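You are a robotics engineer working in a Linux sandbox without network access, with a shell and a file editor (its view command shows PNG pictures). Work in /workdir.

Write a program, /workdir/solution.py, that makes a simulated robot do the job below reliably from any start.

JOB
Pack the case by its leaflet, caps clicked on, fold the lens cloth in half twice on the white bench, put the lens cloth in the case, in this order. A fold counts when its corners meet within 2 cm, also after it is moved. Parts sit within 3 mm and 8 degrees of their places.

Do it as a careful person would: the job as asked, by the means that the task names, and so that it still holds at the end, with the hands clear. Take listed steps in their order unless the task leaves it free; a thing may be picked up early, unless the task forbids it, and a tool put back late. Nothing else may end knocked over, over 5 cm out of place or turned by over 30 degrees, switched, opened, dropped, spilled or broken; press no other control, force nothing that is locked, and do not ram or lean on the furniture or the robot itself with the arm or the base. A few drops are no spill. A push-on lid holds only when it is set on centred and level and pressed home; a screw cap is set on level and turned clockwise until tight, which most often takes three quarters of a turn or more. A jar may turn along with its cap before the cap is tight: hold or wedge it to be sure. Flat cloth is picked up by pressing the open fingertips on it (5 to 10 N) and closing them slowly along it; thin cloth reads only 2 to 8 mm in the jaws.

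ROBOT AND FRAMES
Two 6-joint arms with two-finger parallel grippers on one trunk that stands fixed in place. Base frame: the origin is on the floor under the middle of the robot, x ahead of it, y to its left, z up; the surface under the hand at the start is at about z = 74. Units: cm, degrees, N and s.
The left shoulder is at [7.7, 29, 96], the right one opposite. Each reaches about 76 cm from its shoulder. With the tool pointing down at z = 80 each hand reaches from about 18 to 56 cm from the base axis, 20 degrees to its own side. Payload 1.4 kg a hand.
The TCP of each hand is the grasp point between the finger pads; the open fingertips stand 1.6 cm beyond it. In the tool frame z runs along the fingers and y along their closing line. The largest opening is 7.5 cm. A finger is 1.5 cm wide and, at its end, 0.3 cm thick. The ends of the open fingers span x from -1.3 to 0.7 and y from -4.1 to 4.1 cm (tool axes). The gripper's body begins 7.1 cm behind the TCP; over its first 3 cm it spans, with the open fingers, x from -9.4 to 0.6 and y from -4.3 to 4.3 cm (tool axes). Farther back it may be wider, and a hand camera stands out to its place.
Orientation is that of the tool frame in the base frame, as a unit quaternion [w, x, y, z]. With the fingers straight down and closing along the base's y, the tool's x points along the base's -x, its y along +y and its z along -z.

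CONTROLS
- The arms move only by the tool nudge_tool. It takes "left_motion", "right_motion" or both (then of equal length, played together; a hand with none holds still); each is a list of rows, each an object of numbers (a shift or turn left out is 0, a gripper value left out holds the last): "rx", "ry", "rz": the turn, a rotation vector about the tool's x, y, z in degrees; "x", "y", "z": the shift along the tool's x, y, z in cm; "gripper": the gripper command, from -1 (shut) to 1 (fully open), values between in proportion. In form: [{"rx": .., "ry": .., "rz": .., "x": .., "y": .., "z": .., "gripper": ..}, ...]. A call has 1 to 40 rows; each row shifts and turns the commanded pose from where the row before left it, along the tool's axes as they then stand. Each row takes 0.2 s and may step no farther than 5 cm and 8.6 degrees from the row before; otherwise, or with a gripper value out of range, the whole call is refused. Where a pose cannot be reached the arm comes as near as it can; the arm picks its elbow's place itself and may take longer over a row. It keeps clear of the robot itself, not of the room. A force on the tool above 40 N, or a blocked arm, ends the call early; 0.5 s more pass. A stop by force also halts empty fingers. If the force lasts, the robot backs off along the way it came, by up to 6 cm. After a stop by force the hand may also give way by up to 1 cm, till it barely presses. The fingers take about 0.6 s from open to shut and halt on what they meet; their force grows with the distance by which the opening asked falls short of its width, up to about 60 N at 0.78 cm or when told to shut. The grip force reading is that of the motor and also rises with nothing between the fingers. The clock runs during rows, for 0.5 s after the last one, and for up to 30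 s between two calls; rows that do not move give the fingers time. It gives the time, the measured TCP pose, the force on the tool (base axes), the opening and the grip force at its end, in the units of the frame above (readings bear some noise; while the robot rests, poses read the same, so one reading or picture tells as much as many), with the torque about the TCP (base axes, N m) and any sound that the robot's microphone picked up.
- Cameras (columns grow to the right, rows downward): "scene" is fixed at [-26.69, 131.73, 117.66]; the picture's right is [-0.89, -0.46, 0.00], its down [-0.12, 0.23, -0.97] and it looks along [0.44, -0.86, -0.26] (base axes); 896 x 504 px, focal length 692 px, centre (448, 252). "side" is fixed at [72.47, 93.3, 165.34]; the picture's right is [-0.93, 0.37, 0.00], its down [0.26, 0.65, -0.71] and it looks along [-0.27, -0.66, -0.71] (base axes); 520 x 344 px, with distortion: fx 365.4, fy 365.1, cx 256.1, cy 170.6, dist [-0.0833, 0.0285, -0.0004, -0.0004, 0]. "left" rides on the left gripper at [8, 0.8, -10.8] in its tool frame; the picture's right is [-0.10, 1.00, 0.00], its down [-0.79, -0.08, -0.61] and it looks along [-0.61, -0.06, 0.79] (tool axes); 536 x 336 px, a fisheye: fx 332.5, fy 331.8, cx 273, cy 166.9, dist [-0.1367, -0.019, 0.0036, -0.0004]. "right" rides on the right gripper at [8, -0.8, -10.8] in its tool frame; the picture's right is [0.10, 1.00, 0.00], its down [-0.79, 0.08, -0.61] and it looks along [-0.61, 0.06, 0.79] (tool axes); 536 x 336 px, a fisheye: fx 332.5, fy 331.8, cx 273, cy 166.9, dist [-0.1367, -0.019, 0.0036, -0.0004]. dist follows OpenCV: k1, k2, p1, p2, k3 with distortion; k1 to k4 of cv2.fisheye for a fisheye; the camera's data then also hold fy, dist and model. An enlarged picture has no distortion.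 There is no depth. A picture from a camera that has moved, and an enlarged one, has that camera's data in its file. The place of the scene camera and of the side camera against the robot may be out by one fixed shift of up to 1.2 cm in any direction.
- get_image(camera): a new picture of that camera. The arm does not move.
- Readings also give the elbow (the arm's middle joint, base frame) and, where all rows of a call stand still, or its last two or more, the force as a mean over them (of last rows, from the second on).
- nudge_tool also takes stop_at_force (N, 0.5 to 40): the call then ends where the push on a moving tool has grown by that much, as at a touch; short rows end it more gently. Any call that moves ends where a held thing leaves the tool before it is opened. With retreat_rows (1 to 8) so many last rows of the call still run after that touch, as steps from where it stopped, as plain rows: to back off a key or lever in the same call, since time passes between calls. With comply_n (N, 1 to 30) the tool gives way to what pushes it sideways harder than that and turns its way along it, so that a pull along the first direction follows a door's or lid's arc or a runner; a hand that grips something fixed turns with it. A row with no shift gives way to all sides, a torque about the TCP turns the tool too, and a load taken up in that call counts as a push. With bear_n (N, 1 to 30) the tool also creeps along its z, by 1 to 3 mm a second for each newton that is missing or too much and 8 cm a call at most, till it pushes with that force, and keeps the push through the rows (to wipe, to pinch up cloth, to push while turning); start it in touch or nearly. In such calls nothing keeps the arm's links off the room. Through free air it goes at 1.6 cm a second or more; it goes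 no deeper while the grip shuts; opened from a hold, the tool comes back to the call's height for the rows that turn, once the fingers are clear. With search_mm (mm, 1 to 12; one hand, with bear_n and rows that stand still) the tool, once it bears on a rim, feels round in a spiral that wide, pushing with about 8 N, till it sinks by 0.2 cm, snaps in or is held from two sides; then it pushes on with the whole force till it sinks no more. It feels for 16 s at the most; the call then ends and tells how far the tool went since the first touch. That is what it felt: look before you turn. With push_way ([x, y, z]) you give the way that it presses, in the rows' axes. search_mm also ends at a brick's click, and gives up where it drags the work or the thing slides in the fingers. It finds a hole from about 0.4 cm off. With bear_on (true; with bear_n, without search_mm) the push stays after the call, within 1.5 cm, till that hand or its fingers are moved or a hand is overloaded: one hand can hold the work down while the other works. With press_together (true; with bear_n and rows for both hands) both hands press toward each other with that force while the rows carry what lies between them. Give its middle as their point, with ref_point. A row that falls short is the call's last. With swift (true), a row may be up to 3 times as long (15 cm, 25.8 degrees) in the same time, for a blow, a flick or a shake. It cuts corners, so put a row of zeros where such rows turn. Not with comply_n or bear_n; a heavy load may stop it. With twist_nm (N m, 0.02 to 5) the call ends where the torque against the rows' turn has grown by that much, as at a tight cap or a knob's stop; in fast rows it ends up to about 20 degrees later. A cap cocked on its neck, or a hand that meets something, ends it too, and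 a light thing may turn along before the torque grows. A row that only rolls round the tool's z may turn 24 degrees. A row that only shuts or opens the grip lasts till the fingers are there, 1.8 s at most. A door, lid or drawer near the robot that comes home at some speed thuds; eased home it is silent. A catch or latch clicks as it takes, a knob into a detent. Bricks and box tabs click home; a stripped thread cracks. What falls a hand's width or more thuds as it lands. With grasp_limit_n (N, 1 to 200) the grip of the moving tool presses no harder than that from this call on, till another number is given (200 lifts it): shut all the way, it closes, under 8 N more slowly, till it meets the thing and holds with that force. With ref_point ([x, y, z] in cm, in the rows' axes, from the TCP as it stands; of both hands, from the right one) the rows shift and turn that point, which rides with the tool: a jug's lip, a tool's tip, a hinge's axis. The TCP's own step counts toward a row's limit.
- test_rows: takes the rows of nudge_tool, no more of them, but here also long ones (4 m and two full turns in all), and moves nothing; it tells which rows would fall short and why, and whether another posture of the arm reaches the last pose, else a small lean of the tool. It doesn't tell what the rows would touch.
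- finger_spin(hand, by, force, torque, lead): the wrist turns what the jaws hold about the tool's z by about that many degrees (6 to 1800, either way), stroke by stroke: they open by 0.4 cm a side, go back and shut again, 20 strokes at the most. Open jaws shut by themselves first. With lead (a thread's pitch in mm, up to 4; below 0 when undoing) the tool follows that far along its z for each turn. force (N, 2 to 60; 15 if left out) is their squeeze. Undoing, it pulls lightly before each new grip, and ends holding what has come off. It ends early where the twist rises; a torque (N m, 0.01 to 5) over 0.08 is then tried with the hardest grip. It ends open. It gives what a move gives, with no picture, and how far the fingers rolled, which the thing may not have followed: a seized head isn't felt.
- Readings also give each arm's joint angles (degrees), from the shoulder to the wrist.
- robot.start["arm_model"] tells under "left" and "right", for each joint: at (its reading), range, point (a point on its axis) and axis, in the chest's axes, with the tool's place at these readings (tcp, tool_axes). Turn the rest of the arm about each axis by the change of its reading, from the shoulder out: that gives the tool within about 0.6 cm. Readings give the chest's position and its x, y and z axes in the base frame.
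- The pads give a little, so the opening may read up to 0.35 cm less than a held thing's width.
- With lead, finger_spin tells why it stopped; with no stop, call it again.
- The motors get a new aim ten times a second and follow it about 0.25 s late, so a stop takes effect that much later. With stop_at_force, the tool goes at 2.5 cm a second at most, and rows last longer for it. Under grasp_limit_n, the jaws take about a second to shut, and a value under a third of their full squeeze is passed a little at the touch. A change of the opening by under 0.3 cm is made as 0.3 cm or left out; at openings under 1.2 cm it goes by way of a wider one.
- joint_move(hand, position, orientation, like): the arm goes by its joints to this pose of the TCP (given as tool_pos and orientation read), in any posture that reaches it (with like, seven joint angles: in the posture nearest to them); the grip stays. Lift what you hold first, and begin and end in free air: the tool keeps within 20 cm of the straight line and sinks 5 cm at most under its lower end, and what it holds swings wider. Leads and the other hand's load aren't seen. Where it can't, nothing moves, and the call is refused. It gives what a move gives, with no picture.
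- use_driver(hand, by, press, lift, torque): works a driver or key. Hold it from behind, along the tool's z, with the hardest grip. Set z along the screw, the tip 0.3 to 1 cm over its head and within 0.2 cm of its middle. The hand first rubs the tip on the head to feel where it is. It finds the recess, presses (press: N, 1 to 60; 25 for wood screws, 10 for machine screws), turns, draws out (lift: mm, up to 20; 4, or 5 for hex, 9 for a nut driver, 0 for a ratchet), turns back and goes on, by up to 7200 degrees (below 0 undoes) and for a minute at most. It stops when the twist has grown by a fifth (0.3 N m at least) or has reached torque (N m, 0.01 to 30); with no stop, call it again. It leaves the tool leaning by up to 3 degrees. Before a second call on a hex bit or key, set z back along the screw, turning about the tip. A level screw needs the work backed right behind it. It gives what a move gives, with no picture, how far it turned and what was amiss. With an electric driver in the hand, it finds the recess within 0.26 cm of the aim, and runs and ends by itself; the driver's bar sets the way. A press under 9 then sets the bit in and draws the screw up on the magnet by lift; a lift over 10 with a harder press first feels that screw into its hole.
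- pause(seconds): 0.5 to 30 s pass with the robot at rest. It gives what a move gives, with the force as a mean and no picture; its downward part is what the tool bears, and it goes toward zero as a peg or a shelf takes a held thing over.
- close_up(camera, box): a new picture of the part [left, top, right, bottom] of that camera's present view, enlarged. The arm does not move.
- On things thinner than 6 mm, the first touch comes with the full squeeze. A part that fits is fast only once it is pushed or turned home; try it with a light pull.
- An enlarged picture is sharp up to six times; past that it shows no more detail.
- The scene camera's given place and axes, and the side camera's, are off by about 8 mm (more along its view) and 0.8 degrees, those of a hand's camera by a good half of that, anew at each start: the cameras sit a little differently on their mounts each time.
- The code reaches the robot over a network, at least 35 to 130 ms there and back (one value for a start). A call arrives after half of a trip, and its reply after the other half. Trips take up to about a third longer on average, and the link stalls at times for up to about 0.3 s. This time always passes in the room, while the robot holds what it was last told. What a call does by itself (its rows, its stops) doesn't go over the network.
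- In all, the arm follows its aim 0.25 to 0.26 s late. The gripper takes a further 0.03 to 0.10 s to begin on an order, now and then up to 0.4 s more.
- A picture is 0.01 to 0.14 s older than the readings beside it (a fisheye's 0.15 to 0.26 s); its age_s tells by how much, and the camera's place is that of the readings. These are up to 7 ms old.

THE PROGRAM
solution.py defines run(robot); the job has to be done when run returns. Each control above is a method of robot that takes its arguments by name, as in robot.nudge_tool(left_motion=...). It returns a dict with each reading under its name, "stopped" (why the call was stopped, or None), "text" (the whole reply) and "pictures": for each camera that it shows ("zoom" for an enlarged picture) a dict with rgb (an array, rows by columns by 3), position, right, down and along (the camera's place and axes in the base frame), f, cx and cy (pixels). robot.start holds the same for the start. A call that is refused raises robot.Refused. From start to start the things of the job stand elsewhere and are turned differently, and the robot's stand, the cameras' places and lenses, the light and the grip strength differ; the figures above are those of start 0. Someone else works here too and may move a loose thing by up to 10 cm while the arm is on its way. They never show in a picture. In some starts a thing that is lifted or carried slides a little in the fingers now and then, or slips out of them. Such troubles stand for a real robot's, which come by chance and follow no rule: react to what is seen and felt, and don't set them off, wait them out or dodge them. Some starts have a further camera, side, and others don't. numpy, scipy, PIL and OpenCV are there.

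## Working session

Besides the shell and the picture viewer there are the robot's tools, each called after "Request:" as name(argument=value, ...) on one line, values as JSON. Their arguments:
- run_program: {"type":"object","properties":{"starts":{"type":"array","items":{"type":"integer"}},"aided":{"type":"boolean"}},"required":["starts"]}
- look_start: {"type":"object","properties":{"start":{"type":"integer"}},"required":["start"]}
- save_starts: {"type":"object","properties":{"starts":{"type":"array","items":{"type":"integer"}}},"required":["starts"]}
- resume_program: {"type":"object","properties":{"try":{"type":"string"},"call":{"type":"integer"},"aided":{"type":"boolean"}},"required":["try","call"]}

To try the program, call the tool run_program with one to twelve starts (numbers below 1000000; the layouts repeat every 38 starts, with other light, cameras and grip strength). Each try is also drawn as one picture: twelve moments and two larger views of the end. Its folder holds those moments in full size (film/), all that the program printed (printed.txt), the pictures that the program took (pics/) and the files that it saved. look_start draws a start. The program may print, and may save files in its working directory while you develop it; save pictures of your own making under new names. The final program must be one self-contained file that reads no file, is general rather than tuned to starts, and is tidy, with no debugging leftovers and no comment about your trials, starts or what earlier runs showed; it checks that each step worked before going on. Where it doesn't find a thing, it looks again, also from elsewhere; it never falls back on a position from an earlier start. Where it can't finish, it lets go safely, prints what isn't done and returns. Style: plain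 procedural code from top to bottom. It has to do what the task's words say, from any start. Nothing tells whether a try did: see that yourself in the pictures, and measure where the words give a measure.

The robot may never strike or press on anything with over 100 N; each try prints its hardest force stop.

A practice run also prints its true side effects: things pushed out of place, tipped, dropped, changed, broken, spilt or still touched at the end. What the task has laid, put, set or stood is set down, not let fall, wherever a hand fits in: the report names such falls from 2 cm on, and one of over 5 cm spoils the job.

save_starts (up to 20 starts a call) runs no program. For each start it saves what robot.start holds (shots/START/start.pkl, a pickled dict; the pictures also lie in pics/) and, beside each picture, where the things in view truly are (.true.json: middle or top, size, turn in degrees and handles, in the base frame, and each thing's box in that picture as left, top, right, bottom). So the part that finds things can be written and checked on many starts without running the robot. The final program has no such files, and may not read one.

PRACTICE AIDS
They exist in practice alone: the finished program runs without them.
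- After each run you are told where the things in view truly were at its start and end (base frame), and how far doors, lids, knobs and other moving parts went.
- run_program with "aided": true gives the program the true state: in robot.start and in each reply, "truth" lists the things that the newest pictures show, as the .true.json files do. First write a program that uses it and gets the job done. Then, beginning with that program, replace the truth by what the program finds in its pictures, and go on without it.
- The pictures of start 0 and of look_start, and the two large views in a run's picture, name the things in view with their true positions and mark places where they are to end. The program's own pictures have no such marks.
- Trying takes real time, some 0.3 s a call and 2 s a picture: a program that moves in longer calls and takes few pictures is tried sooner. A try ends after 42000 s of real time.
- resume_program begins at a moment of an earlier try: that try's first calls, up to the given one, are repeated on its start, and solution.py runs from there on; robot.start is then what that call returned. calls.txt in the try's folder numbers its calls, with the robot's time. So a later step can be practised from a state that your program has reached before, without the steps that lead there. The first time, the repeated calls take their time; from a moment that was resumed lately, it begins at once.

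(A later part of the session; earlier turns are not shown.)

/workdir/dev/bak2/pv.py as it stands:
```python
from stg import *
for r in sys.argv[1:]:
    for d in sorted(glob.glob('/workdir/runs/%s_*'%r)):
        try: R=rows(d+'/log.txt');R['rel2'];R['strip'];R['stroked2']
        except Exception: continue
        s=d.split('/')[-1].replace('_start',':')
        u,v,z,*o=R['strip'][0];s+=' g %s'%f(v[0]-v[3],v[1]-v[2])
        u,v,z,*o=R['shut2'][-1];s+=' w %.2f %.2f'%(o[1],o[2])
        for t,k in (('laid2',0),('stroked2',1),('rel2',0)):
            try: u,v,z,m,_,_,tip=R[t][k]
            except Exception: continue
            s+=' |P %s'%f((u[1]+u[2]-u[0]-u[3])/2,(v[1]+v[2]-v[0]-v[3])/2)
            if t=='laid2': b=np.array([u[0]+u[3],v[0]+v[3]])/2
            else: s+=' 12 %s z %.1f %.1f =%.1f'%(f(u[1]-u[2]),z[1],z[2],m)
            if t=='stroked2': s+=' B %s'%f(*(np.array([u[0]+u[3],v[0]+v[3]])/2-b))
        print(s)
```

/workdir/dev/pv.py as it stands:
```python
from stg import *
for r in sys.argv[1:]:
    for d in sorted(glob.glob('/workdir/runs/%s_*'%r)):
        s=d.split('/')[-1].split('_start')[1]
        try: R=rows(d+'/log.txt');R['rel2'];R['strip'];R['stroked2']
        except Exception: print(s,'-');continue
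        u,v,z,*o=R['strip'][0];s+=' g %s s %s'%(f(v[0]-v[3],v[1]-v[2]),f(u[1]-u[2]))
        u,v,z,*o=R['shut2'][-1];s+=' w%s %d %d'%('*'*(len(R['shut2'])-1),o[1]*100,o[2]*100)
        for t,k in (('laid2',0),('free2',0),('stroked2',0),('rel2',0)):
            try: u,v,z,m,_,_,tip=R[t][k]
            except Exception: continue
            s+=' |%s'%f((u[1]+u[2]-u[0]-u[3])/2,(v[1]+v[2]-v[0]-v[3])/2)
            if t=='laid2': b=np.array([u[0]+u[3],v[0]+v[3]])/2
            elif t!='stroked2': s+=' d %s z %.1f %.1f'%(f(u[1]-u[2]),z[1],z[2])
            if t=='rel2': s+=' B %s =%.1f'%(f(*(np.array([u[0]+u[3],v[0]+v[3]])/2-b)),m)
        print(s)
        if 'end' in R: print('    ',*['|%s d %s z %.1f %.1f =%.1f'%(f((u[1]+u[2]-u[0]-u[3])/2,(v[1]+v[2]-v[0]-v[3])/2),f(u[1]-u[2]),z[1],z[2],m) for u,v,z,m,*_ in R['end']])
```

Request:
run_program(starts=[2443,2436,2462,2481,2474,2500,2519,2512,2538], aided=true)

```text
start 2443: the program ran to its end; ended at 371 s after 183 calls; force stops 0; side effects: none; picture: runs/102_start2443/film.png
truly, at the start (base frame, cm): polish tin middle [38.0, -22.0, 75.6], turned -149.0 degrees; eye loupe middle [39.4, -46.8, 75.8], turned -65.0 degrees; lens brush middle [28.4, -19.5, 77.8], turned 173.0 degrees; dust blower middle [30.0, -39.6, 78.6], turned -156.0 degrees; swab tube middle [38.0, -32.6, 77.5], turned -173.0 degrees; lens cleaner middle [34.3, -14.1, 78.1], turned 105.0 degrees; cleaner cap middle [33.0, -5.1, 75.3], turned 153.0 degrees; swab cap middle [38.8, -6.1, 74.7], turned -56.0 degrees; polish cap middle [29.2, -28.3, 74.6], turned 79.0 degrees; lens cloth middle [51.2, 20.4, 74.0], its own corners [[39.4, 37.4, 74.1], [34.4, 9.7, 74.1], [62.2, 4.1, 74.1], [67.2, 31.8, 74.1]], 100% lying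 open; white bench top [59.0, -6.5, 74.0], turned -90.0 degrees; case top [53.0, -30.9, 74.5], turned -90.0 degrees; blue case middle [53.0, -24.5, 75.2], turned -90.0 degrees
truly, at the end (base frame, cm): polish tin middle [38.0, -22.0, 75.6], turned -149.0 degrees; eye loupe middle [39.4, -46.8, 75.8], turned -65.0 degrees; lens brush middle [28.4, -19.5, 77.8], turned 173.0 degrees; dust blower middle [30.0, -39.6, 78.6], turned -156.0 degrees; swab tube middle [38.0, -32.6, 77.5], turned -173.0 degrees; lens cleaner middle [34.3, -14.1, 78.1], turned 105.0 degrees; cleaner cap middle [33.0, -5.1, 75.3], turned 153.0 degrees; swab cap middle [38.8, -6.1, 74.7], turned -56.0 degrees; polish cap middle [29.2, -28.3, 74.6], turned 79.0 degrees; lens cloth middle [36.5, 13.2, 74.5], its own corners [[40.2, 21.5, 74.2], [39.9, 22.1, 74.7], [38.8, 21.5, 75.5], [39.5, 21.0, 74.1]], 29% lying open; white bench top [59.0, -6.5, 74.0], turned -90.0 degrees; case top [53.0, -30.9, 74.5], turned -90.0 degrees; lamp hood middle [47.5, 73.0, 76.8], turned -90.0 degrees; spot lens middle [37.5, 76.5, 74.5], turned -90.0 degrees
{}
fold 1 gap -0.2 0.2 shear -0.9 -0.8 rel2 3.1/2.8 > 3.0/2.8 > 2.8/2.5 > 1.9/1.4

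start 2436: the program ran to its end; ended at 378 s after 181 calls; force stops 0; side effects: none; picture: runs/102_start2436/film.png
truly, at the start (base frame, cm): polish tin middle [31.2, -34.3, 75.6], turned -82.0 degrees; eye loupe middle [37.9, -22.4, 75.8], turned -93.0 degrees; lens brush middle [37.7, -28.2, 77.8], turned 51.0 degrees; dust blower middle [34.0, -43.2, 78.6], turned 106.0 degrees; swab tube middle [38.0, -8.8, 77.5], turned -84.0 degrees; lens cleaner middle [29.7, -26.4, 78.1], turned -116.0 degrees; cleaner cap middle [36.3, -3.0, 75.3], turned 171.0 degrees; swab cap middle [28.4, -4.0, 74.7], turned -64.0 degrees; polish cap middle [29.4, -19.3, 74.6], turned -78.0 degrees; lens cloth middle [47.6, 25.7, 74.0], its own corners [[33.2, 40.5, 74.1], [32.8, 12.4, 74.1], [61.1, 11.4, 74.1], [61.6, 39.5, 74.1]], 100% lying open; white bench top [59.0, -1.5, 74.0], turned -90.0 degrees; case top [53.0, -25.9, 74.5], turned -90.0 degrees; blue case middle [53.0, -19.5, 75.2], turned -90.0 degrees
truly, at the end (base frame, cm): polish tin middle [31.2, -34.3, 75.6], turned -82.0 degrees; eye loupe middle [37.9, -22.4, 75.8], turned -93.0 degrees; lens brush middle [37.7, -28.2, 77.8], turned 51.0 degrees; dust blower middle [34.0, -43.2, 78.6], turned 106.0 degrees; swab tube middle [38.0, -8.8, 77.5], turned -84.0 degrees; lens cleaner middle [29.7, -26.4, 78.1], turned -116.0 degrees; cleaner cap middle [36.3, -3.0, 75.3], turned 171.0 degrees; swab cap middle [28.4, -4.0, 74.7], turned -64.0 degrees; polish cap middle [29.4, -19.3, 74.6], turned -78.0 degrees; lens cloth middle [43.6, 18.0, 74.4], its own corners [[50.9, 24.1, 74.1], [52.1, 23.4, 74.4], [50.8, 24.1, 75.2], [49.8, 23.3, 74.0]], 29% lying open; white bench top [59.0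, -1.5, 74.0], turned -90.0 degrees; case top [53.0, -25.9, 74.5], turned -90.0 degrees; lamp hood middle [47.5, 78.0, 76.8], turned -90.0 degrees
{}
fold 1 gap 0.9 -0.2 shear -0.5 -0.3 rel2 2.0/1.6 > 2.0/1.8 > 1.8/1.6 > 2.3/2.3

start 2462: the program ran to its end; ended at 358 s after 185 calls; force stops 0; side effects: none; picture: runs/102_start2462/film.png
truly, at the start (base frame, cm): polish tin middle [40.2, -47.1, 75.6], turned -83.0 degrees; eye loupe middle [38.0, -30.1, 75.8], turned 155.0 degrees; lens brush middle [36.6, -22.4, 77.8], turned -58.0 degrees; dust blower middle [31.2, -43.0, 78.6], turned -77.0 degrees; swab tube middle [24.5, -21.0, 77.5], turned 141.0 degrees; lens cleaner middle [35.8, -13.5, 78.1], turned 143.0 degrees; cleaner cap middle [41.7, -3.5, 75.3], turned -29.0 degrees; swab cap middle [30.8, -3.3, 74.7], turned 1.0 degrees; polish cap middle [30.8, -22.9, 74.6], turned -96.0 degrees; lens cloth middle [46.5, 15.8, 74.0], its own corners [[27.8, 24.5, 74.1], [37.6, -1.7, 74.1], [64.3, 7.4, 74.1], [54.6, 33.8, 74.1]], 100% lying open; white bench top [59.0, -6.5, 74.0], turned -90.0 degrees; case top [53.0, -30.9, 74.5], turned -90.0 degrees; blue case middle [53.0, -24.5, 75.2], turned -90.0 degrees
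truly, at the end (base frame, cm): polish tin middle [40.2, -47.1, 75.6], turned -83.0 degrees; eye loupe middle [38.0, -30.1, 75.8], turned 155.0 degrees; lens brush middle [36.6, -22.4, 77.8], turned -58.0 degrees; dust blower middle [31.2, -43.0, 78.6], turned -77.0 degrees; swab tube middle [24.5, -21.0, 77.5], turned 141.0 degrees; lens cleaner middle [35.8, -13.5, 78.1], turned 143.0 degrees; cleaner cap middle [41.7, -3.5, 75.3], turned -29.0 degrees; swab cap middle [30.8, -3.3, 74.7], turned 1.0 degrees; polish cap middle [30.8, -22.9, 74.6], turned -96.0 degrees; lens cloth middle [37.0, 17.0, 74.4], its own corners [[39.6, 25.7, 74.1], [40.5, 26.4, 74.9], [39.4, 26.2, 75.6], [39.6, 24.5, 74.0]], 30% lying open; white bench top [59.0, -6.5, 74.0], turned -90.0 degrees; case top [53.0, -30.9, 74.5], turned -90.0 degrees; lamp hood middle [47.5, 73.0, 76.8], turned -90.0 degrees; spot lens middle [37.5, 76.5, 74.5], turned -90.0 degrees
{}
fold 1 gap -0.0 -0.3 shear -0.4 -0.5 rel2 2.1/1.7 > 2.1/1.9 > 2.2/2.0 > 2.3/2.1

start 2481: the program ran to its end; ended at 362 s after 190 calls; force stops 0; side effects: none; picture: runs/102_start2481/film.png
truly, at the start (base frame, cm): polish tin middle [38.0, -22.0, 75.6], turned -149.0 degrees; eye loupe middle [39.4, -46.9, 75.8], turned -65.0 degrees; lens brush middle [28.4, -19.5, 77.8], turned 173.0 degrees; dust blower middle [30.0, -39.6, 78.6], turned -156.0 degrees; swab tube middle [38.0, -32.6, 77.5], turned -173.0 degrees; lens cleaner middle [34.2, -14.1, 78.1], turned 105.0 degrees; cleaner cap middle [33.0, -5.1, 75.3], turned 153.0 degrees; swab cap middle [38.8, -6.2, 74.7], turned -56.0 degrees; polish cap middle [29.2, -28.3, 74.6], turned 79.0 degrees; lens cloth middle [51.2, 20.3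, 74.0], its own corners [[39.4, 37.3, 74.1], [34.4, 9.7, 74.1], [62.2, 4.1, 74.1], [67.3, 31.7, 74.1]], 100% lying open; white bench top [59.0, -6.5, 74.0], turned -90.0 degrees; case top [53.0, -30.9, 74.5], turned -90.0 degrees; blue case middle [53.0, -24.5, 75.2], turned -90.0 degrees
truly, at the end (base frame, cm): polish tin middle [38.0, -22.0, 75.6], turned -149.0 degrees; eye loupe middle [39.4, -46.9, 75.8], turned -65.0 degrees; lens brush middle [28.4, -19.5, 77.8], turned 173.0 degrees; dust blower middle [30.0, -39.6, 78.6], turned -156.0 degrees; swab tube middle [38.0, -32.6, 77.5], turned -173.0 degrees; lens cleaner middle [34.2, -14.1, 78.1], turned 105.0 degrees; cleaner cap middle [33.0, -5.1, 75.3], turned 153.0 degrees; swab cap middle [38.8, -6.2, 74.7], turned -56.0 degrees; polish cap middle [29.2, -28.3, 74.6], turned 79.0 degrees; lens cloth middle [35.5, 15.8, 74.5], its own corners [[39.0, 25.2, 74.1], [39.3, 24.7, 74.3], [36.4, 23.9, 74.6], [42.0, 22.3, 74.1]], 28% lying open; white bench top [59.0, -6.5, 74.0], turned -90.0 degrees; case top [53.0, -30.9, 74.5], turned -90.0 degrees; lamp hood middle [47.5, 73.0, 76.8], turned -90.0 degrees; spot lens middle [37.5, 76.5, 74.5], turned -90.0 degrees
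{'BACK': 3.6}
fold 1 gap 0.3 0.1 shear -0.5 -0.6 rel2 5.8/5.7 > 5.7/5.6 > 5.7/5.7 > 5.8/5.8

start 2474: the program ran to its end; ended at 371 s after 182 calls; force stops 0; side effects: none; picture: runs/102_start2474/film.png
truly, at the start (base frame, cm): polish tin middle [31.2, -34.3, 75.6], turned -82.0 degrees; eye loupe middle [37.9, -22.4, 75.8], turned -93.0 degrees; lens brush middle [37.7, -28.2, 77.8], turned 51.0 degrees; dust blower middle [34.0, -43.2, 78.6], turned 106.0 degrees; swab tube middle [38.0, -8.8, 77.5], turned -84.0 degrees; lens cleaner middle [29.7, -26.4, 78.1], turned -116.0 degrees; cleaner cap middle [36.3, -3.0, 75.3], turned 171.0 degrees; swab cap middle [28.4, -4.0, 74.7], turned -64.0 degrees; polish cap middle [29.4, -19.3, 74.6], turned -78.0 degrees; lens cloth middle [47.6, 25.7, 74.0], its own corners [[33.2, 40.5, 74.1], [32.8, 12.4, 74.1], [61.1, 11.4, 74.1], [61.6, 39.5, 74.1]], 100% lying open; white bench top [59.0, -1.5, 74.0], turned -90.0 degrees; case top [53.0, -25.9, 74.5], turned -90.0 degrees; blue case middle [53.0, -19.5, 75.2], turned -90.0 degrees
truly, at the end (base frame, cm): polish tin middle [31.2, -34.3, 75.6], turned -82.0 degrees; eye loupe middle [37.9, -22.4, 75.8], turned -93.0 degrees; lens brush middle [37.7, -28.2, 77.8], turned 51.0 degrees; dust blower middle [34.0, -43.2, 78.6], turned 106.0 degrees; swab tube middle [38.0, -8.8, 77.5], turned -84.0 degrees; lens cleaner middle [29.7, -26.4, 78.1], turned -116.0 degrees; cleaner cap middle [36.3, -3.0, 75.3], turned 171.0 degrees; swab cap middle [28.4, -4.0, 74.7], turned -64.0 degrees; polish cap middle [29.4, -19.3, 74.6], turned -78.0 degrees; lens cloth middle [40.3, 19.2, 74.4], its own corners [[45.9, 27.1, 74.1], [46.1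, 27.2, 74.8], [43.5, 27.8, 74.3], [45.7, 25.7, 74.1]], 29% lying open; white bench top [59.0, -1.5, 74.0], turned -90.0 degrees; case top [53.0, -25.9, 74.5], turned -90.0 degrees; lamp hood middle [47.5, 78.0, 76.8], turned -90.0 degrees
{'BACK': 3.6}
fold 1 gap 0.4 0.0 shear -0.9 -0.9 rel2 2.3/2.3 > 1.9/1.8 > 2.8/2.7 > 3.0/3.0

start 2500: the program ran to its end; ended at 357 s after 171 calls; force stops 0; side effects: none; picture: runs/102_start2500/film.png
truly, at the start (base frame, cm): polish tin middle [40.2, -47.1, 75.6], turned -83.0 degrees; eye loupe middle [38.0, -30.1, 75.8], turned 155.0 degrees; lens brush middle [36.6, -22.4, 77.8], turned -58.0 degrees; dust blower middle [31.2, -43.0, 78.6], turned -77.0 degrees; swab tube middle [24.5, -21.0, 77.5], turned 141.0 degrees; lens cleaner middle [35.8, -13.5, 78.1], turned 143.0 degrees; cleaner cap middle [41.7, -3.5, 75.3], turned -29.0 degrees; swab cap middle [30.8, -3.3, 74.7], turned 1.0 degrees; polish cap middle [30.8, -22.9, 74.6], turned -96.0 degrees; lens cloth middle [46.5, 15.8, 74.0], its own corners [[27.8, 24.5, 74.1], [37.6, -1.7, 74.1], [64.3, 7.4, 74.1], [54.6, 33.8, 74.1]], 100% lying open; white bench top [59.0, -6.5, 74.0], turned -90.0 degrees; case top [53.0, -30.9, 74.5], turned -90.0 degrees; blue case middle [53.0, -24.5, 75.2], turned -90.0 degrees
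truly, at the end (base frame, cm): polish tin middle [40.2, -47.1, 75.6], turned -83.0 degrees; eye loupe middle [38.0, -30.1, 75.8], turned 155.0 degrees; lens brush middle [36.6, -22.4, 77.8], turned -58.0 degrees; dust blower middle [31.2, -43.0, 78.6], turned -77.0 degrees; swab tube middle [24.5, -21.0, 77.5], turned 141.0 degrees; lens cleaner middle [35.8, -13.5, 78.1], turned 143.0 degrees; cleaner cap middle [41.7, -3.5, 75.3], turned -29.0 degrees; swab cap middle [30.8, -3.3, 74.7], turned 1.0 degrees; polish cap middle [30.8, -22.9, 74.6], turned -96.0 degrees; lens cloth middle [40.3, 20.2, 74.4], its own corners [[46.3, 27.1, 74.1], [47.0, 27.3, 74.2], [46.0, 27.4, 75.8], [45.1, 26.9, 74.1]], 28% lying open; white bench top [59.0, -6.5, 74.0], turned -90.0 degrees; case top [53.0, -30.9, 74.5], turned -90.0 degrees; lamp hood middle [47.5, 73.0, 76.8], turned -90.0 degrees; spot lens middle [37.5, 76.5, 74.5], turned -90.0 degrees
{'BACK': 3.6}
fold 1 gap -0.4 -0.3 shear -0.4 -0.5 rel2 1.9/1.5 > 1.9/1.8 > 2.0/2.0 > 2.0/1.9

start 2519: the program ran to its end; ended at 359 s after 187 calls; force stops 0; side effects: none; picture: runs/102_start2519/film.png
truly, at the start (base frame, cm): polish tin middle [38.0, -22.0, 75.6], turned -149.0 degrees; eye loupe middle [39.4, -46.9, 75.8], turned -65.0 degrees; lens brush middle [28.4, -19.5, 77.8], turned 173.0 degrees; dust blower middle [30.0, -39.6, 78.6], turned -156.0 degrees; swab tube middle [38.0, -32.6, 77.5], turned -173.0 degrees; lens cleaner middle [34.2, -14.1, 78.1], turned 105.0 degrees; cleaner cap middle [33.0, -5.1, 75.3], turned 153.0 degrees; swab cap middle [38.8, -6.2, 74.7], turned -56.0 degrees; polish cap middle [29.2, -28.3, 74.6], turned 79.0 degrees; lens cloth middle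 [51.2, 20.3, 74.0], its own corners [[39.4, 37.3, 74.1], [34.4, 9.7, 74.1], [62.2, 4.1, 74.1], [67.3, 31.7, 74.1]], 100% lying open; white bench top [59.0, -6.5, 74.0], turned -90.0 degrees; case top [53.0, -30.9, 74.5], turned -90.0 degrees; blue case middle [53.0, -24.5, 75.2], turned -90.0 degrees; leaflet middle [78.4, -24.5, 87.3], turned -92.0 degrees
truly, at the end (base frame, cm): polish tin middle [38.0, -22.0, 75.6], turned -149.0 degrees; eye loupe middle [39.4, -46.9, 75.8], turned -65.0 degrees; lens brush middle [28.4, -19.5, 77.8], turned 173.0 degrees; dust blower middle [30.0, -39.6, 78.6], turned -156.0 degrees; swab tube middle [38.0, -32.6, 77.5], turned -173.0 degrees; lens cleaner middle [34.2, -14.1, 78.1], turned 105.0 degrees; cleaner cap middle [33.0, -5.1, 75.3], turned 153.0 degrees; swab cap middle [38.8, -6.2, 74.7], turned -56.0 degrees; polish cap middle [29.2, -28.3, 74.6], turned 79.0 degrees; lens cloth middle [38.9, 17.4, 74.4], its own corners [[44.0, 24.9, 74.1], [45.0, 25.6, 75.0], [43.7, 25.5, 75.5], [43.3, 23.8, 74.0]], 30% lying open; white bench top [59.0, -6.5, 74.0], turned -90.0 degrees; case top [53.0, -30.9, 74.5], turned -90.0 degrees; lamp hood middle [47.5, 73.0, 76.8], turned -90.0 degrees
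{'BACK': 3.6, 'SKIM': 2}
fold 1 gap 0.6 0.1 shear -0.5 -0.5 rel2 2.2/1.7 > 2.4/2.2 > 2.5/2.3 > 2.7/2.5

start 2512: the program ran to its end; ended at 353 s after 173 calls; force stops 0; side effects: none; picture: runs/102_start2512/film.png
truly, at the start (base frame, cm): polish tin middle [31.2, -34.3, 75.6], turned -82.0 degrees; eye loupe middle [37.9, -22.4, 75.8], turned -93.0 degrees; lens brush middle [37.7, -28.2, 77.8], turned 51.0 degrees; dust blower middle [34.0, -43.2, 78.6], turned 106.0 degrees; swab tube middle [38.0, -8.8, 77.5], turned -84.0 degrees; lens cleaner middle [29.7, -26.4, 78.1], turned -116.0 degrees; cleaner cap middle [36.3, -3.0, 75.3], turned 171.0 degrees; swab cap middle [28.4, -4.0, 74.7], turned -64.0 degrees; polish cap middle [29.4, -19.3, 74.6], turned -78.0 degrees; lens cloth middle [47.6, 25.7, 74.0], its own corners [[33.2, 40.5, 74.1], [32.8, 12.4, 74.1], [61.1, 11.4, 74.1], [61.6, 39.5, 74.1]], 100% lying open; white bench top [59.0, -1.5, 74.0], turned -90.0 degrees; case top [53.0, -25.9, 74.5], turned -90.0 degrees; blue case middle [53.0, -19.5, 75.2], turned -90.0 degrees
truly, at the end (base frame, cm): polish tin middle [31.2, -34.3, 75.6], turned -82.0 degrees; eye loupe middle [37.9, -22.4, 75.8], turned -93.0 degrees; lens brush middle [37.7, -28.2, 77.8], turned 51.0 degrees; dust blower middle [34.0, -43.2, 78.6], turned 106.0 degrees; swab tube middle [38.0, -8.8, 77.5], turned -84.0 degrees; lens cleaner middle [29.7, -26.4, 78.1], turned -116.0 degrees; cleaner cap middle [36.3, -3.0, 75.3], turned 171.0 degrees; swab cap middle [28.4, -4.0, 74.7], turned -64.0 degrees; polish cap middle [29.4, -19.3, 74.6], turned -78.0 degrees; lens cloth middle [41.4, 20.0, 74.5], its own corners [[45.0, 28.2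, 74.2], [45.0, 28.5, 74.3], [44.9, 28.9, 74.7], [44.5, 27.6, 74.1]], 27% lying open; white bench top [59.0, -1.5, 74.0], turned -90.0 degrees; case top [53.0, -25.9, 74.5], turned -90.0 degrees; lamp hood middle [47.5, 78.0, 76.8], turned -90.0 degrees
{'BACK': 3.6, 'SKIM': 2}
fold 1 gap 0.1 -0.3 shear -0.5 -0.5 rel2 1.6/0.9 > 1.4/0.9 > 1.4/1.1 > 1.5/1.4

start 2538: the program ran to its end; ended at 352 s after 177 calls; force stops 0; side effects: none; picture: runs/102_start2538/film.png
truly, at the start (base frame, cm): polish tin middle [40.2, -47.1, 75.6], turned -83.0 degrees; eye loupe middle [38.0, -30.1, 75.8], turned 155.0 degrees; lens brush middle [36.6, -22.4, 77.8], turned -58.0 degrees; dust blower middle [31.2, -43.0, 78.6], turned -77.0 degrees; swab tube middle [24.5, -21.0, 77.5], turned 141.0 degrees; lens cleaner middle [35.8, -13.5, 78.1], turned 143.0 degrees; cleaner cap middle [41.7, -3.5, 75.3], turned -29.0 degrees; swab cap middle [30.8, -3.3, 74.7], turned 1.0 degrees; polish cap middle [30.8, -22.9, 74.6], turned -96.0 degrees; lens cloth middle [46.5, 15.8, 74.0], its own corners [[27.8, 24.5, 74.1], [37.6, -1.7, 74.1], [64.3, 7.4, 74.1], [54.6, 33.8, 74.1]], 100% lying open; white bench top [59.0, -6.5, 74.0], turned -90.0 degrees; case top [53.0, -30.9, 74.5], turned -90.0 degrees; blue case middle [53.0, -24.5, 75.2], turned -90.0 degrees
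truly, at the end (base frame, cm): polish tin middle [40.2, -47.1, 75.6], turned -83.0 degrees; eye loupe middle [38.0, -30.1, 75.8], turned 155.0 degrees; lens brush middle [36.6, -22.4, 77.8], turned -58.0 degrees; dust blower middle [31.2, -43.0, 78.6], turned -77.0 degrees; swab tube middle [24.5, -21.0, 77.5], turned 141.0 degrees; lens cleaner middle [35.8, -13.5, 78.1], turned 143.0 degrees; cleaner cap middle [41.7, -3.5, 75.3], turned -29.0 degrees; swab cap middle [30.8, -3.3, 74.7], turned 1.0 degrees; polish cap middle [30.8, -22.9, 74.6], turned -96.0 degrees; lens cloth middle [40.3, 17.5, 74.5], its own corners [[44.7, 25.3, 74.2], [45.4, 24.4, 75.6], [43.3, 26.3, 75.7], [44.6, 25.2, 74.1]], 27% lying open; white bench top [59.0, -6.5, 74.0], turned -90.0 degrees; case top [53.0, -30.9, 74.5], turned -90.0 degrees; lamp hood middle [47.5, 73.0, 76.8], turned -90.0 degrees; spot lens middle [37.5, 76.5, 74.5], turned -90.0 degrees
{'BACK': 3.6, 'SKIM': 2}
fold 1 gap -0.0 -1.7 shear -0.1 -0.2 rel2 2.2/2.2 > 2.4/2.4 > 2.5/2.5 > 2.8/2.8
```

```bash
cd /workdir/dev; ls; wc -l p?.py; python3 pv.py 101 102
```

```text
b.sh
b2.py
bak1
bak2
bay.py
bc.py
bc2.py
c0.py
cal.pkl
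cl.py
cn.py
cr.py
cx.py
dbg.py
e.py
e1.py
e2.py
e3.py
e4.py
e5.py
ed.py
f1.py
fin.py
fl.py
fs.py
g1.py
g2.py
gp.py
k1.py
last.sh
lay.py
lib0.py
log.txt
lv.py
ly.py
ly2.py
ly3.py
mk.sh
mock.py
mont.py
mv.py
mv2.py
off.py
old1
p1.py
p2.py
p3.py
p4.py
p5.py
p6.py
p7.py
p7_v4.py
p7_v5.py
p7_v6.py
p8.py
p8_old.py
p8_sfold.py
p8_v10.py
p8_v11.py
p8_v12.py
p8_v2.py
p8_v3.py
p8_v4.py
p8_v5.py
p8_v6.py
p8_v7.py
p8_v8.py
p8_v9.py
p9.py
pa.py
pf.py
pg.py
ph.py
pv.py
queue.txt
r1.py
r2.py
rt.py
rx.py
sc.py
sg.py
sh.py
sight.pkl
sight2.pkl
sq
stg.py
stops.py
summ.py
sv.py
sw.py
sw2.py
t1.py
t10.py
t11.py
t12.py
t13.py
t14.py
t15.py
t16.py
t17.py
t18.py
t19.py
t2.py
t20.py
t21.py
t22.py
t23.py
t24.py
t25.py
t26.py
t27.py
t28.py
t29.py
t3.py
t30.py
t31.py
t32.py
t33.py
t34.py
t35.py
t36.py
t4.py
t40.py
t41.py
t42.py
t5.py
t50.py
t51.py
t52.py
t53.py
t6.py
t60.py
t61.py
t62.py
t63.py
t64.py
t7.py
t70.py
t71.py
t72.py
t73.py
t74.py
t75.py
t76.py
t8.py
t80.py
t81.py
t82.py
t83.py
t9.py
t90.py
t91.py
t92.py
tr.py
tv.py
un.py
v.py
v1.py
v2.py
v3.py
va2.py
var.py
vis0.py
vw.py
x1.py
x10.py
x11.py
x12.py
x13.py
x14.py
x15.py
x16.py
x17.py
x18.py
x19.py
x2.py
x20.py
x21.py
x22.py
x23.py
x24.py
x25.py
x26.py
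x27.py
x28.py
x29.py
x3.py
x30.py
x31.py
x32.py
x4.py
x40.py
x41.py
x5.py
x50.py
x51.py
x52.py
x6.py
x60.py
x7.py
x8.py
x9.py
y0.py
y1.py
y2.py
y3.py
y4.py
z1.py
z2.py
z3.py
z4.py
z5.py
z6.py
z7.py
z8.py
z9.py
zm.py
zs
zv.py
   207 p1.py
   256 p2.py
   295 p3.py
   313 p4.py
    87 p5.py
   359 p6.py
   117 p7.py
   525 p8.py
    66 p9.py
    17 pa.py
    13 pf.py
    16 pg.py
    13 ph.py
    17 pv.py
  2301 total
2284 g +.4 -.3 s +.4 w 21 42 |-3.3 -.5 |-4.7 -.4 d -.2 z 1.3 1.1 |-3.5 -.8 |-.8 -.8 d +1.3 z 1.5 1.6 B -1.0 +.1 =2.1
2291 g +.7 +.3 s +.4 w 26 27 |-3.0 -.1 |-3.6 +.2 d +.3 z 1.9 1.6 |-.2 -1.1 |-.1 -0.9 d +1.5 z 0.8 1.4 B -.8 -.1 =2.0
2310 g +.6 -.2 s +.3 w 30 38 |-3.4 +.1 |-4.2 +.2 d +.1 z 1.6 1.5 |-3.0 +.1 |-.7 -.6 d +1.0 z 1.3 1.4 B +.1 -.3 =2.0
2329 g +.7 +.2 s +.5 w 53 42 |-3.7 +.4 |-4.3 +.7 d +.2 z 2.0 1.5 |-1.4 -.3 |-.8 -.5 d +1.1 z 1.1 1.3 B -1.0 -.0 =2.2
2360 g -.4 -.0 s +.9 w 22 22 |-3.4 -1.2 |-3.2 -.8 d +.8 z 3.0 1.6 |-1.2 -1.1 |-.9 -.5 d +1.8 z 0.3 0.8 B -.9 -.3 =2.5
2367 g +.9 +.1 s +.3 w 27 27 |-3.2 -.2 |-3.6 +.4 d +.3 z 1.9 1.7 |-.8 -.1 |-.3 +.0 d +.9 z 1.1 1.4 B -.8 -.4 =1.6
2386 g +.2 -.2 s +.4 w 27 48 |-3.3 +.2 |-3.9 +.6 d +.2 z 1.8 1.6 |-.8 -.4 |-.3 -.5 d +.9 z 0.9 1.4 B -1.0 +.0 =1.5
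2405 g -.1 +.3 s +.7 w 23 44 |-3.1 -.6 |-4.4 -.4 d -.6 z 2.3 1.6 |-.2 -1.8 |-.2 -.2 d +1.0 z 1.4 1.7 B -.9 -.1 =2.1
2436 g +.9 -.2 s +.3 w 26 96 |-2.5 +.1 |-1.1 -.0 d +1.4 z 1.2 1.5 |+.7 -.2 |+.5 -.1 d +1.2 z 1.2 1.4 B -.3 +.3 =2.0
     |+.7 -.0 d +1.3 z 1.0 1.2 =2.0 |+.7 +.1 d +.8 z 0.8 0.6 =1.8 |+1.1 +.2 d +1.4 z 0.4 1.2 =2.3
2443 g -.2 +.2 s +.8 w 18 26 |-5.2 -1.7 |-1.0 +.3 d +1.9 z 1.1 2.2 |-1.1 +1.1 |-1.1 +1.0 d +2.1 z 0.4 1.5 B -.4 -.2 =3.1
     |-1.2 +1.0 d +2.2 z 0.3 1.4 =3.0 |-.9 +1.0 d +2.2 z 0.3 1.4 =2.8 |-.3 +.6 d +1.2 z 0.7 1.5 =1.9
2462 g -.1 -.3 s +.5 w 28 28 |-2.7 +.0 |-.3 +.6 d +1.7 z 1.5 1.8 |+.7 +.8 |+.5 +.8 d +1.2 z 1.3 1.4 B -.2 +.1 =2.1
     |+.6 +.9 d +1.4 z 1.1 1.2 =2.1 |+.7 +.9 d +1.5 z 1.0 1.2 =2.2 |+.7 +1.0 d +1.1 z 0.9 1.6 =2.3
2474 g +.2 +.1 s +.9 w 15 25 |-2.9 +.1 |-1.3 +.6 d +1.8 z 1.0 0.7 |-.7 +.8 |-.9 +.8 d +1.7 z 1.0 0.3 B +.3 -.6 =2.3
     |-.5 +.7 d +1.5 z 0.9 0.3 =1.9 |-1.1 +.9 d +2.6 z 0.8 0.3 =2.8 |-.9 +1.2 d +2.5 z 0.8 0.3 =3.0
2481 g +.3 +.1 s +.6 w 24 28 |-3.9 +1.8 |-3.4 +2.2 d +2.0 z 1.7 1.0 |-2.5 +.4 |-2.7 +1.0 d +2.8 z 1.1 0.9 B +.3 +.8 =5.8
     |-2.5 +.9 d +3.0 z 0.8 0.9 =5.7 |-2.4 +1.1 d +2.8 z 0.3 0.9 =5.7 |-2.4 +1.4 d +3.0 z 0.3 0.6 =5.8
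2500 g -.4 -.3 s +.5 w 25 25 |-2.6 +.2 |-.8 +.0 d +.4 z 1.3 1.6 |+1.0 -.4 |+.5 -.2 d +.6 z 1.3 1.4 B -.6 +.3 =1.9
     |+.8 -.3 d +.7 z 0.9 1.0 =1.9 |+.9 -.1 d +1.0 z 0.1 1.2 =2.0 |+.8 +.3 d +1.0 z 0.2 1.8 =2.0
2512 g +.1 -.3 s +.5 w 40 36 |-2.8 -.4 |-.6 -.4 d +1.0 z 1.6 1.8 |+.4 +.2 |-.0 +.6 d +.7 z 0.9 1.5 B +.9 +.1 =1.6
     |+.1 +.6 d +.6 z 0.9 1.2 =1.4 |+.3 +.6 d +.4 z 0.7 1.0 =1.4 |+.3 +.8 d +.1 z 0.3 0.7 =1.5
2519 g +.7 +.1 s +.5 w 55 43 |-2.5 +.5 |-3.5 +.8 d -.2 z 1.6 1.1 |+.3 +.9 |+.1 +.9 d +1.2 z 1.6 1.7 B +.4 -.1 =2.2
     |+.7 +1.0 d +1.3 z 1.1 1.1 =2.4 |+.8 +1.0 d +1.3 z 1.0 0.9 =2.5 |+.8 +1.0 d +1.3 z 1.0 1.5 =2.7
2538 g -.1 -1.7 s +.2 w 33 38 |-2.7 -.7 |-.4 -.8 d +1.4 z 1.8 1.7 |-.2 -.1 |+.0 -.1 d +1.0 z 1.5 1.8 B +2.6 -.6 =2.2
     |-.1 +.1 d +1.1 z 1.5 1.8 =2.4 |+.0 +.0 d +1.2 z 1.5 1.8 =2.5 |-.3 +.2 d +1.4 z 1.6 1.7 =2.8
```

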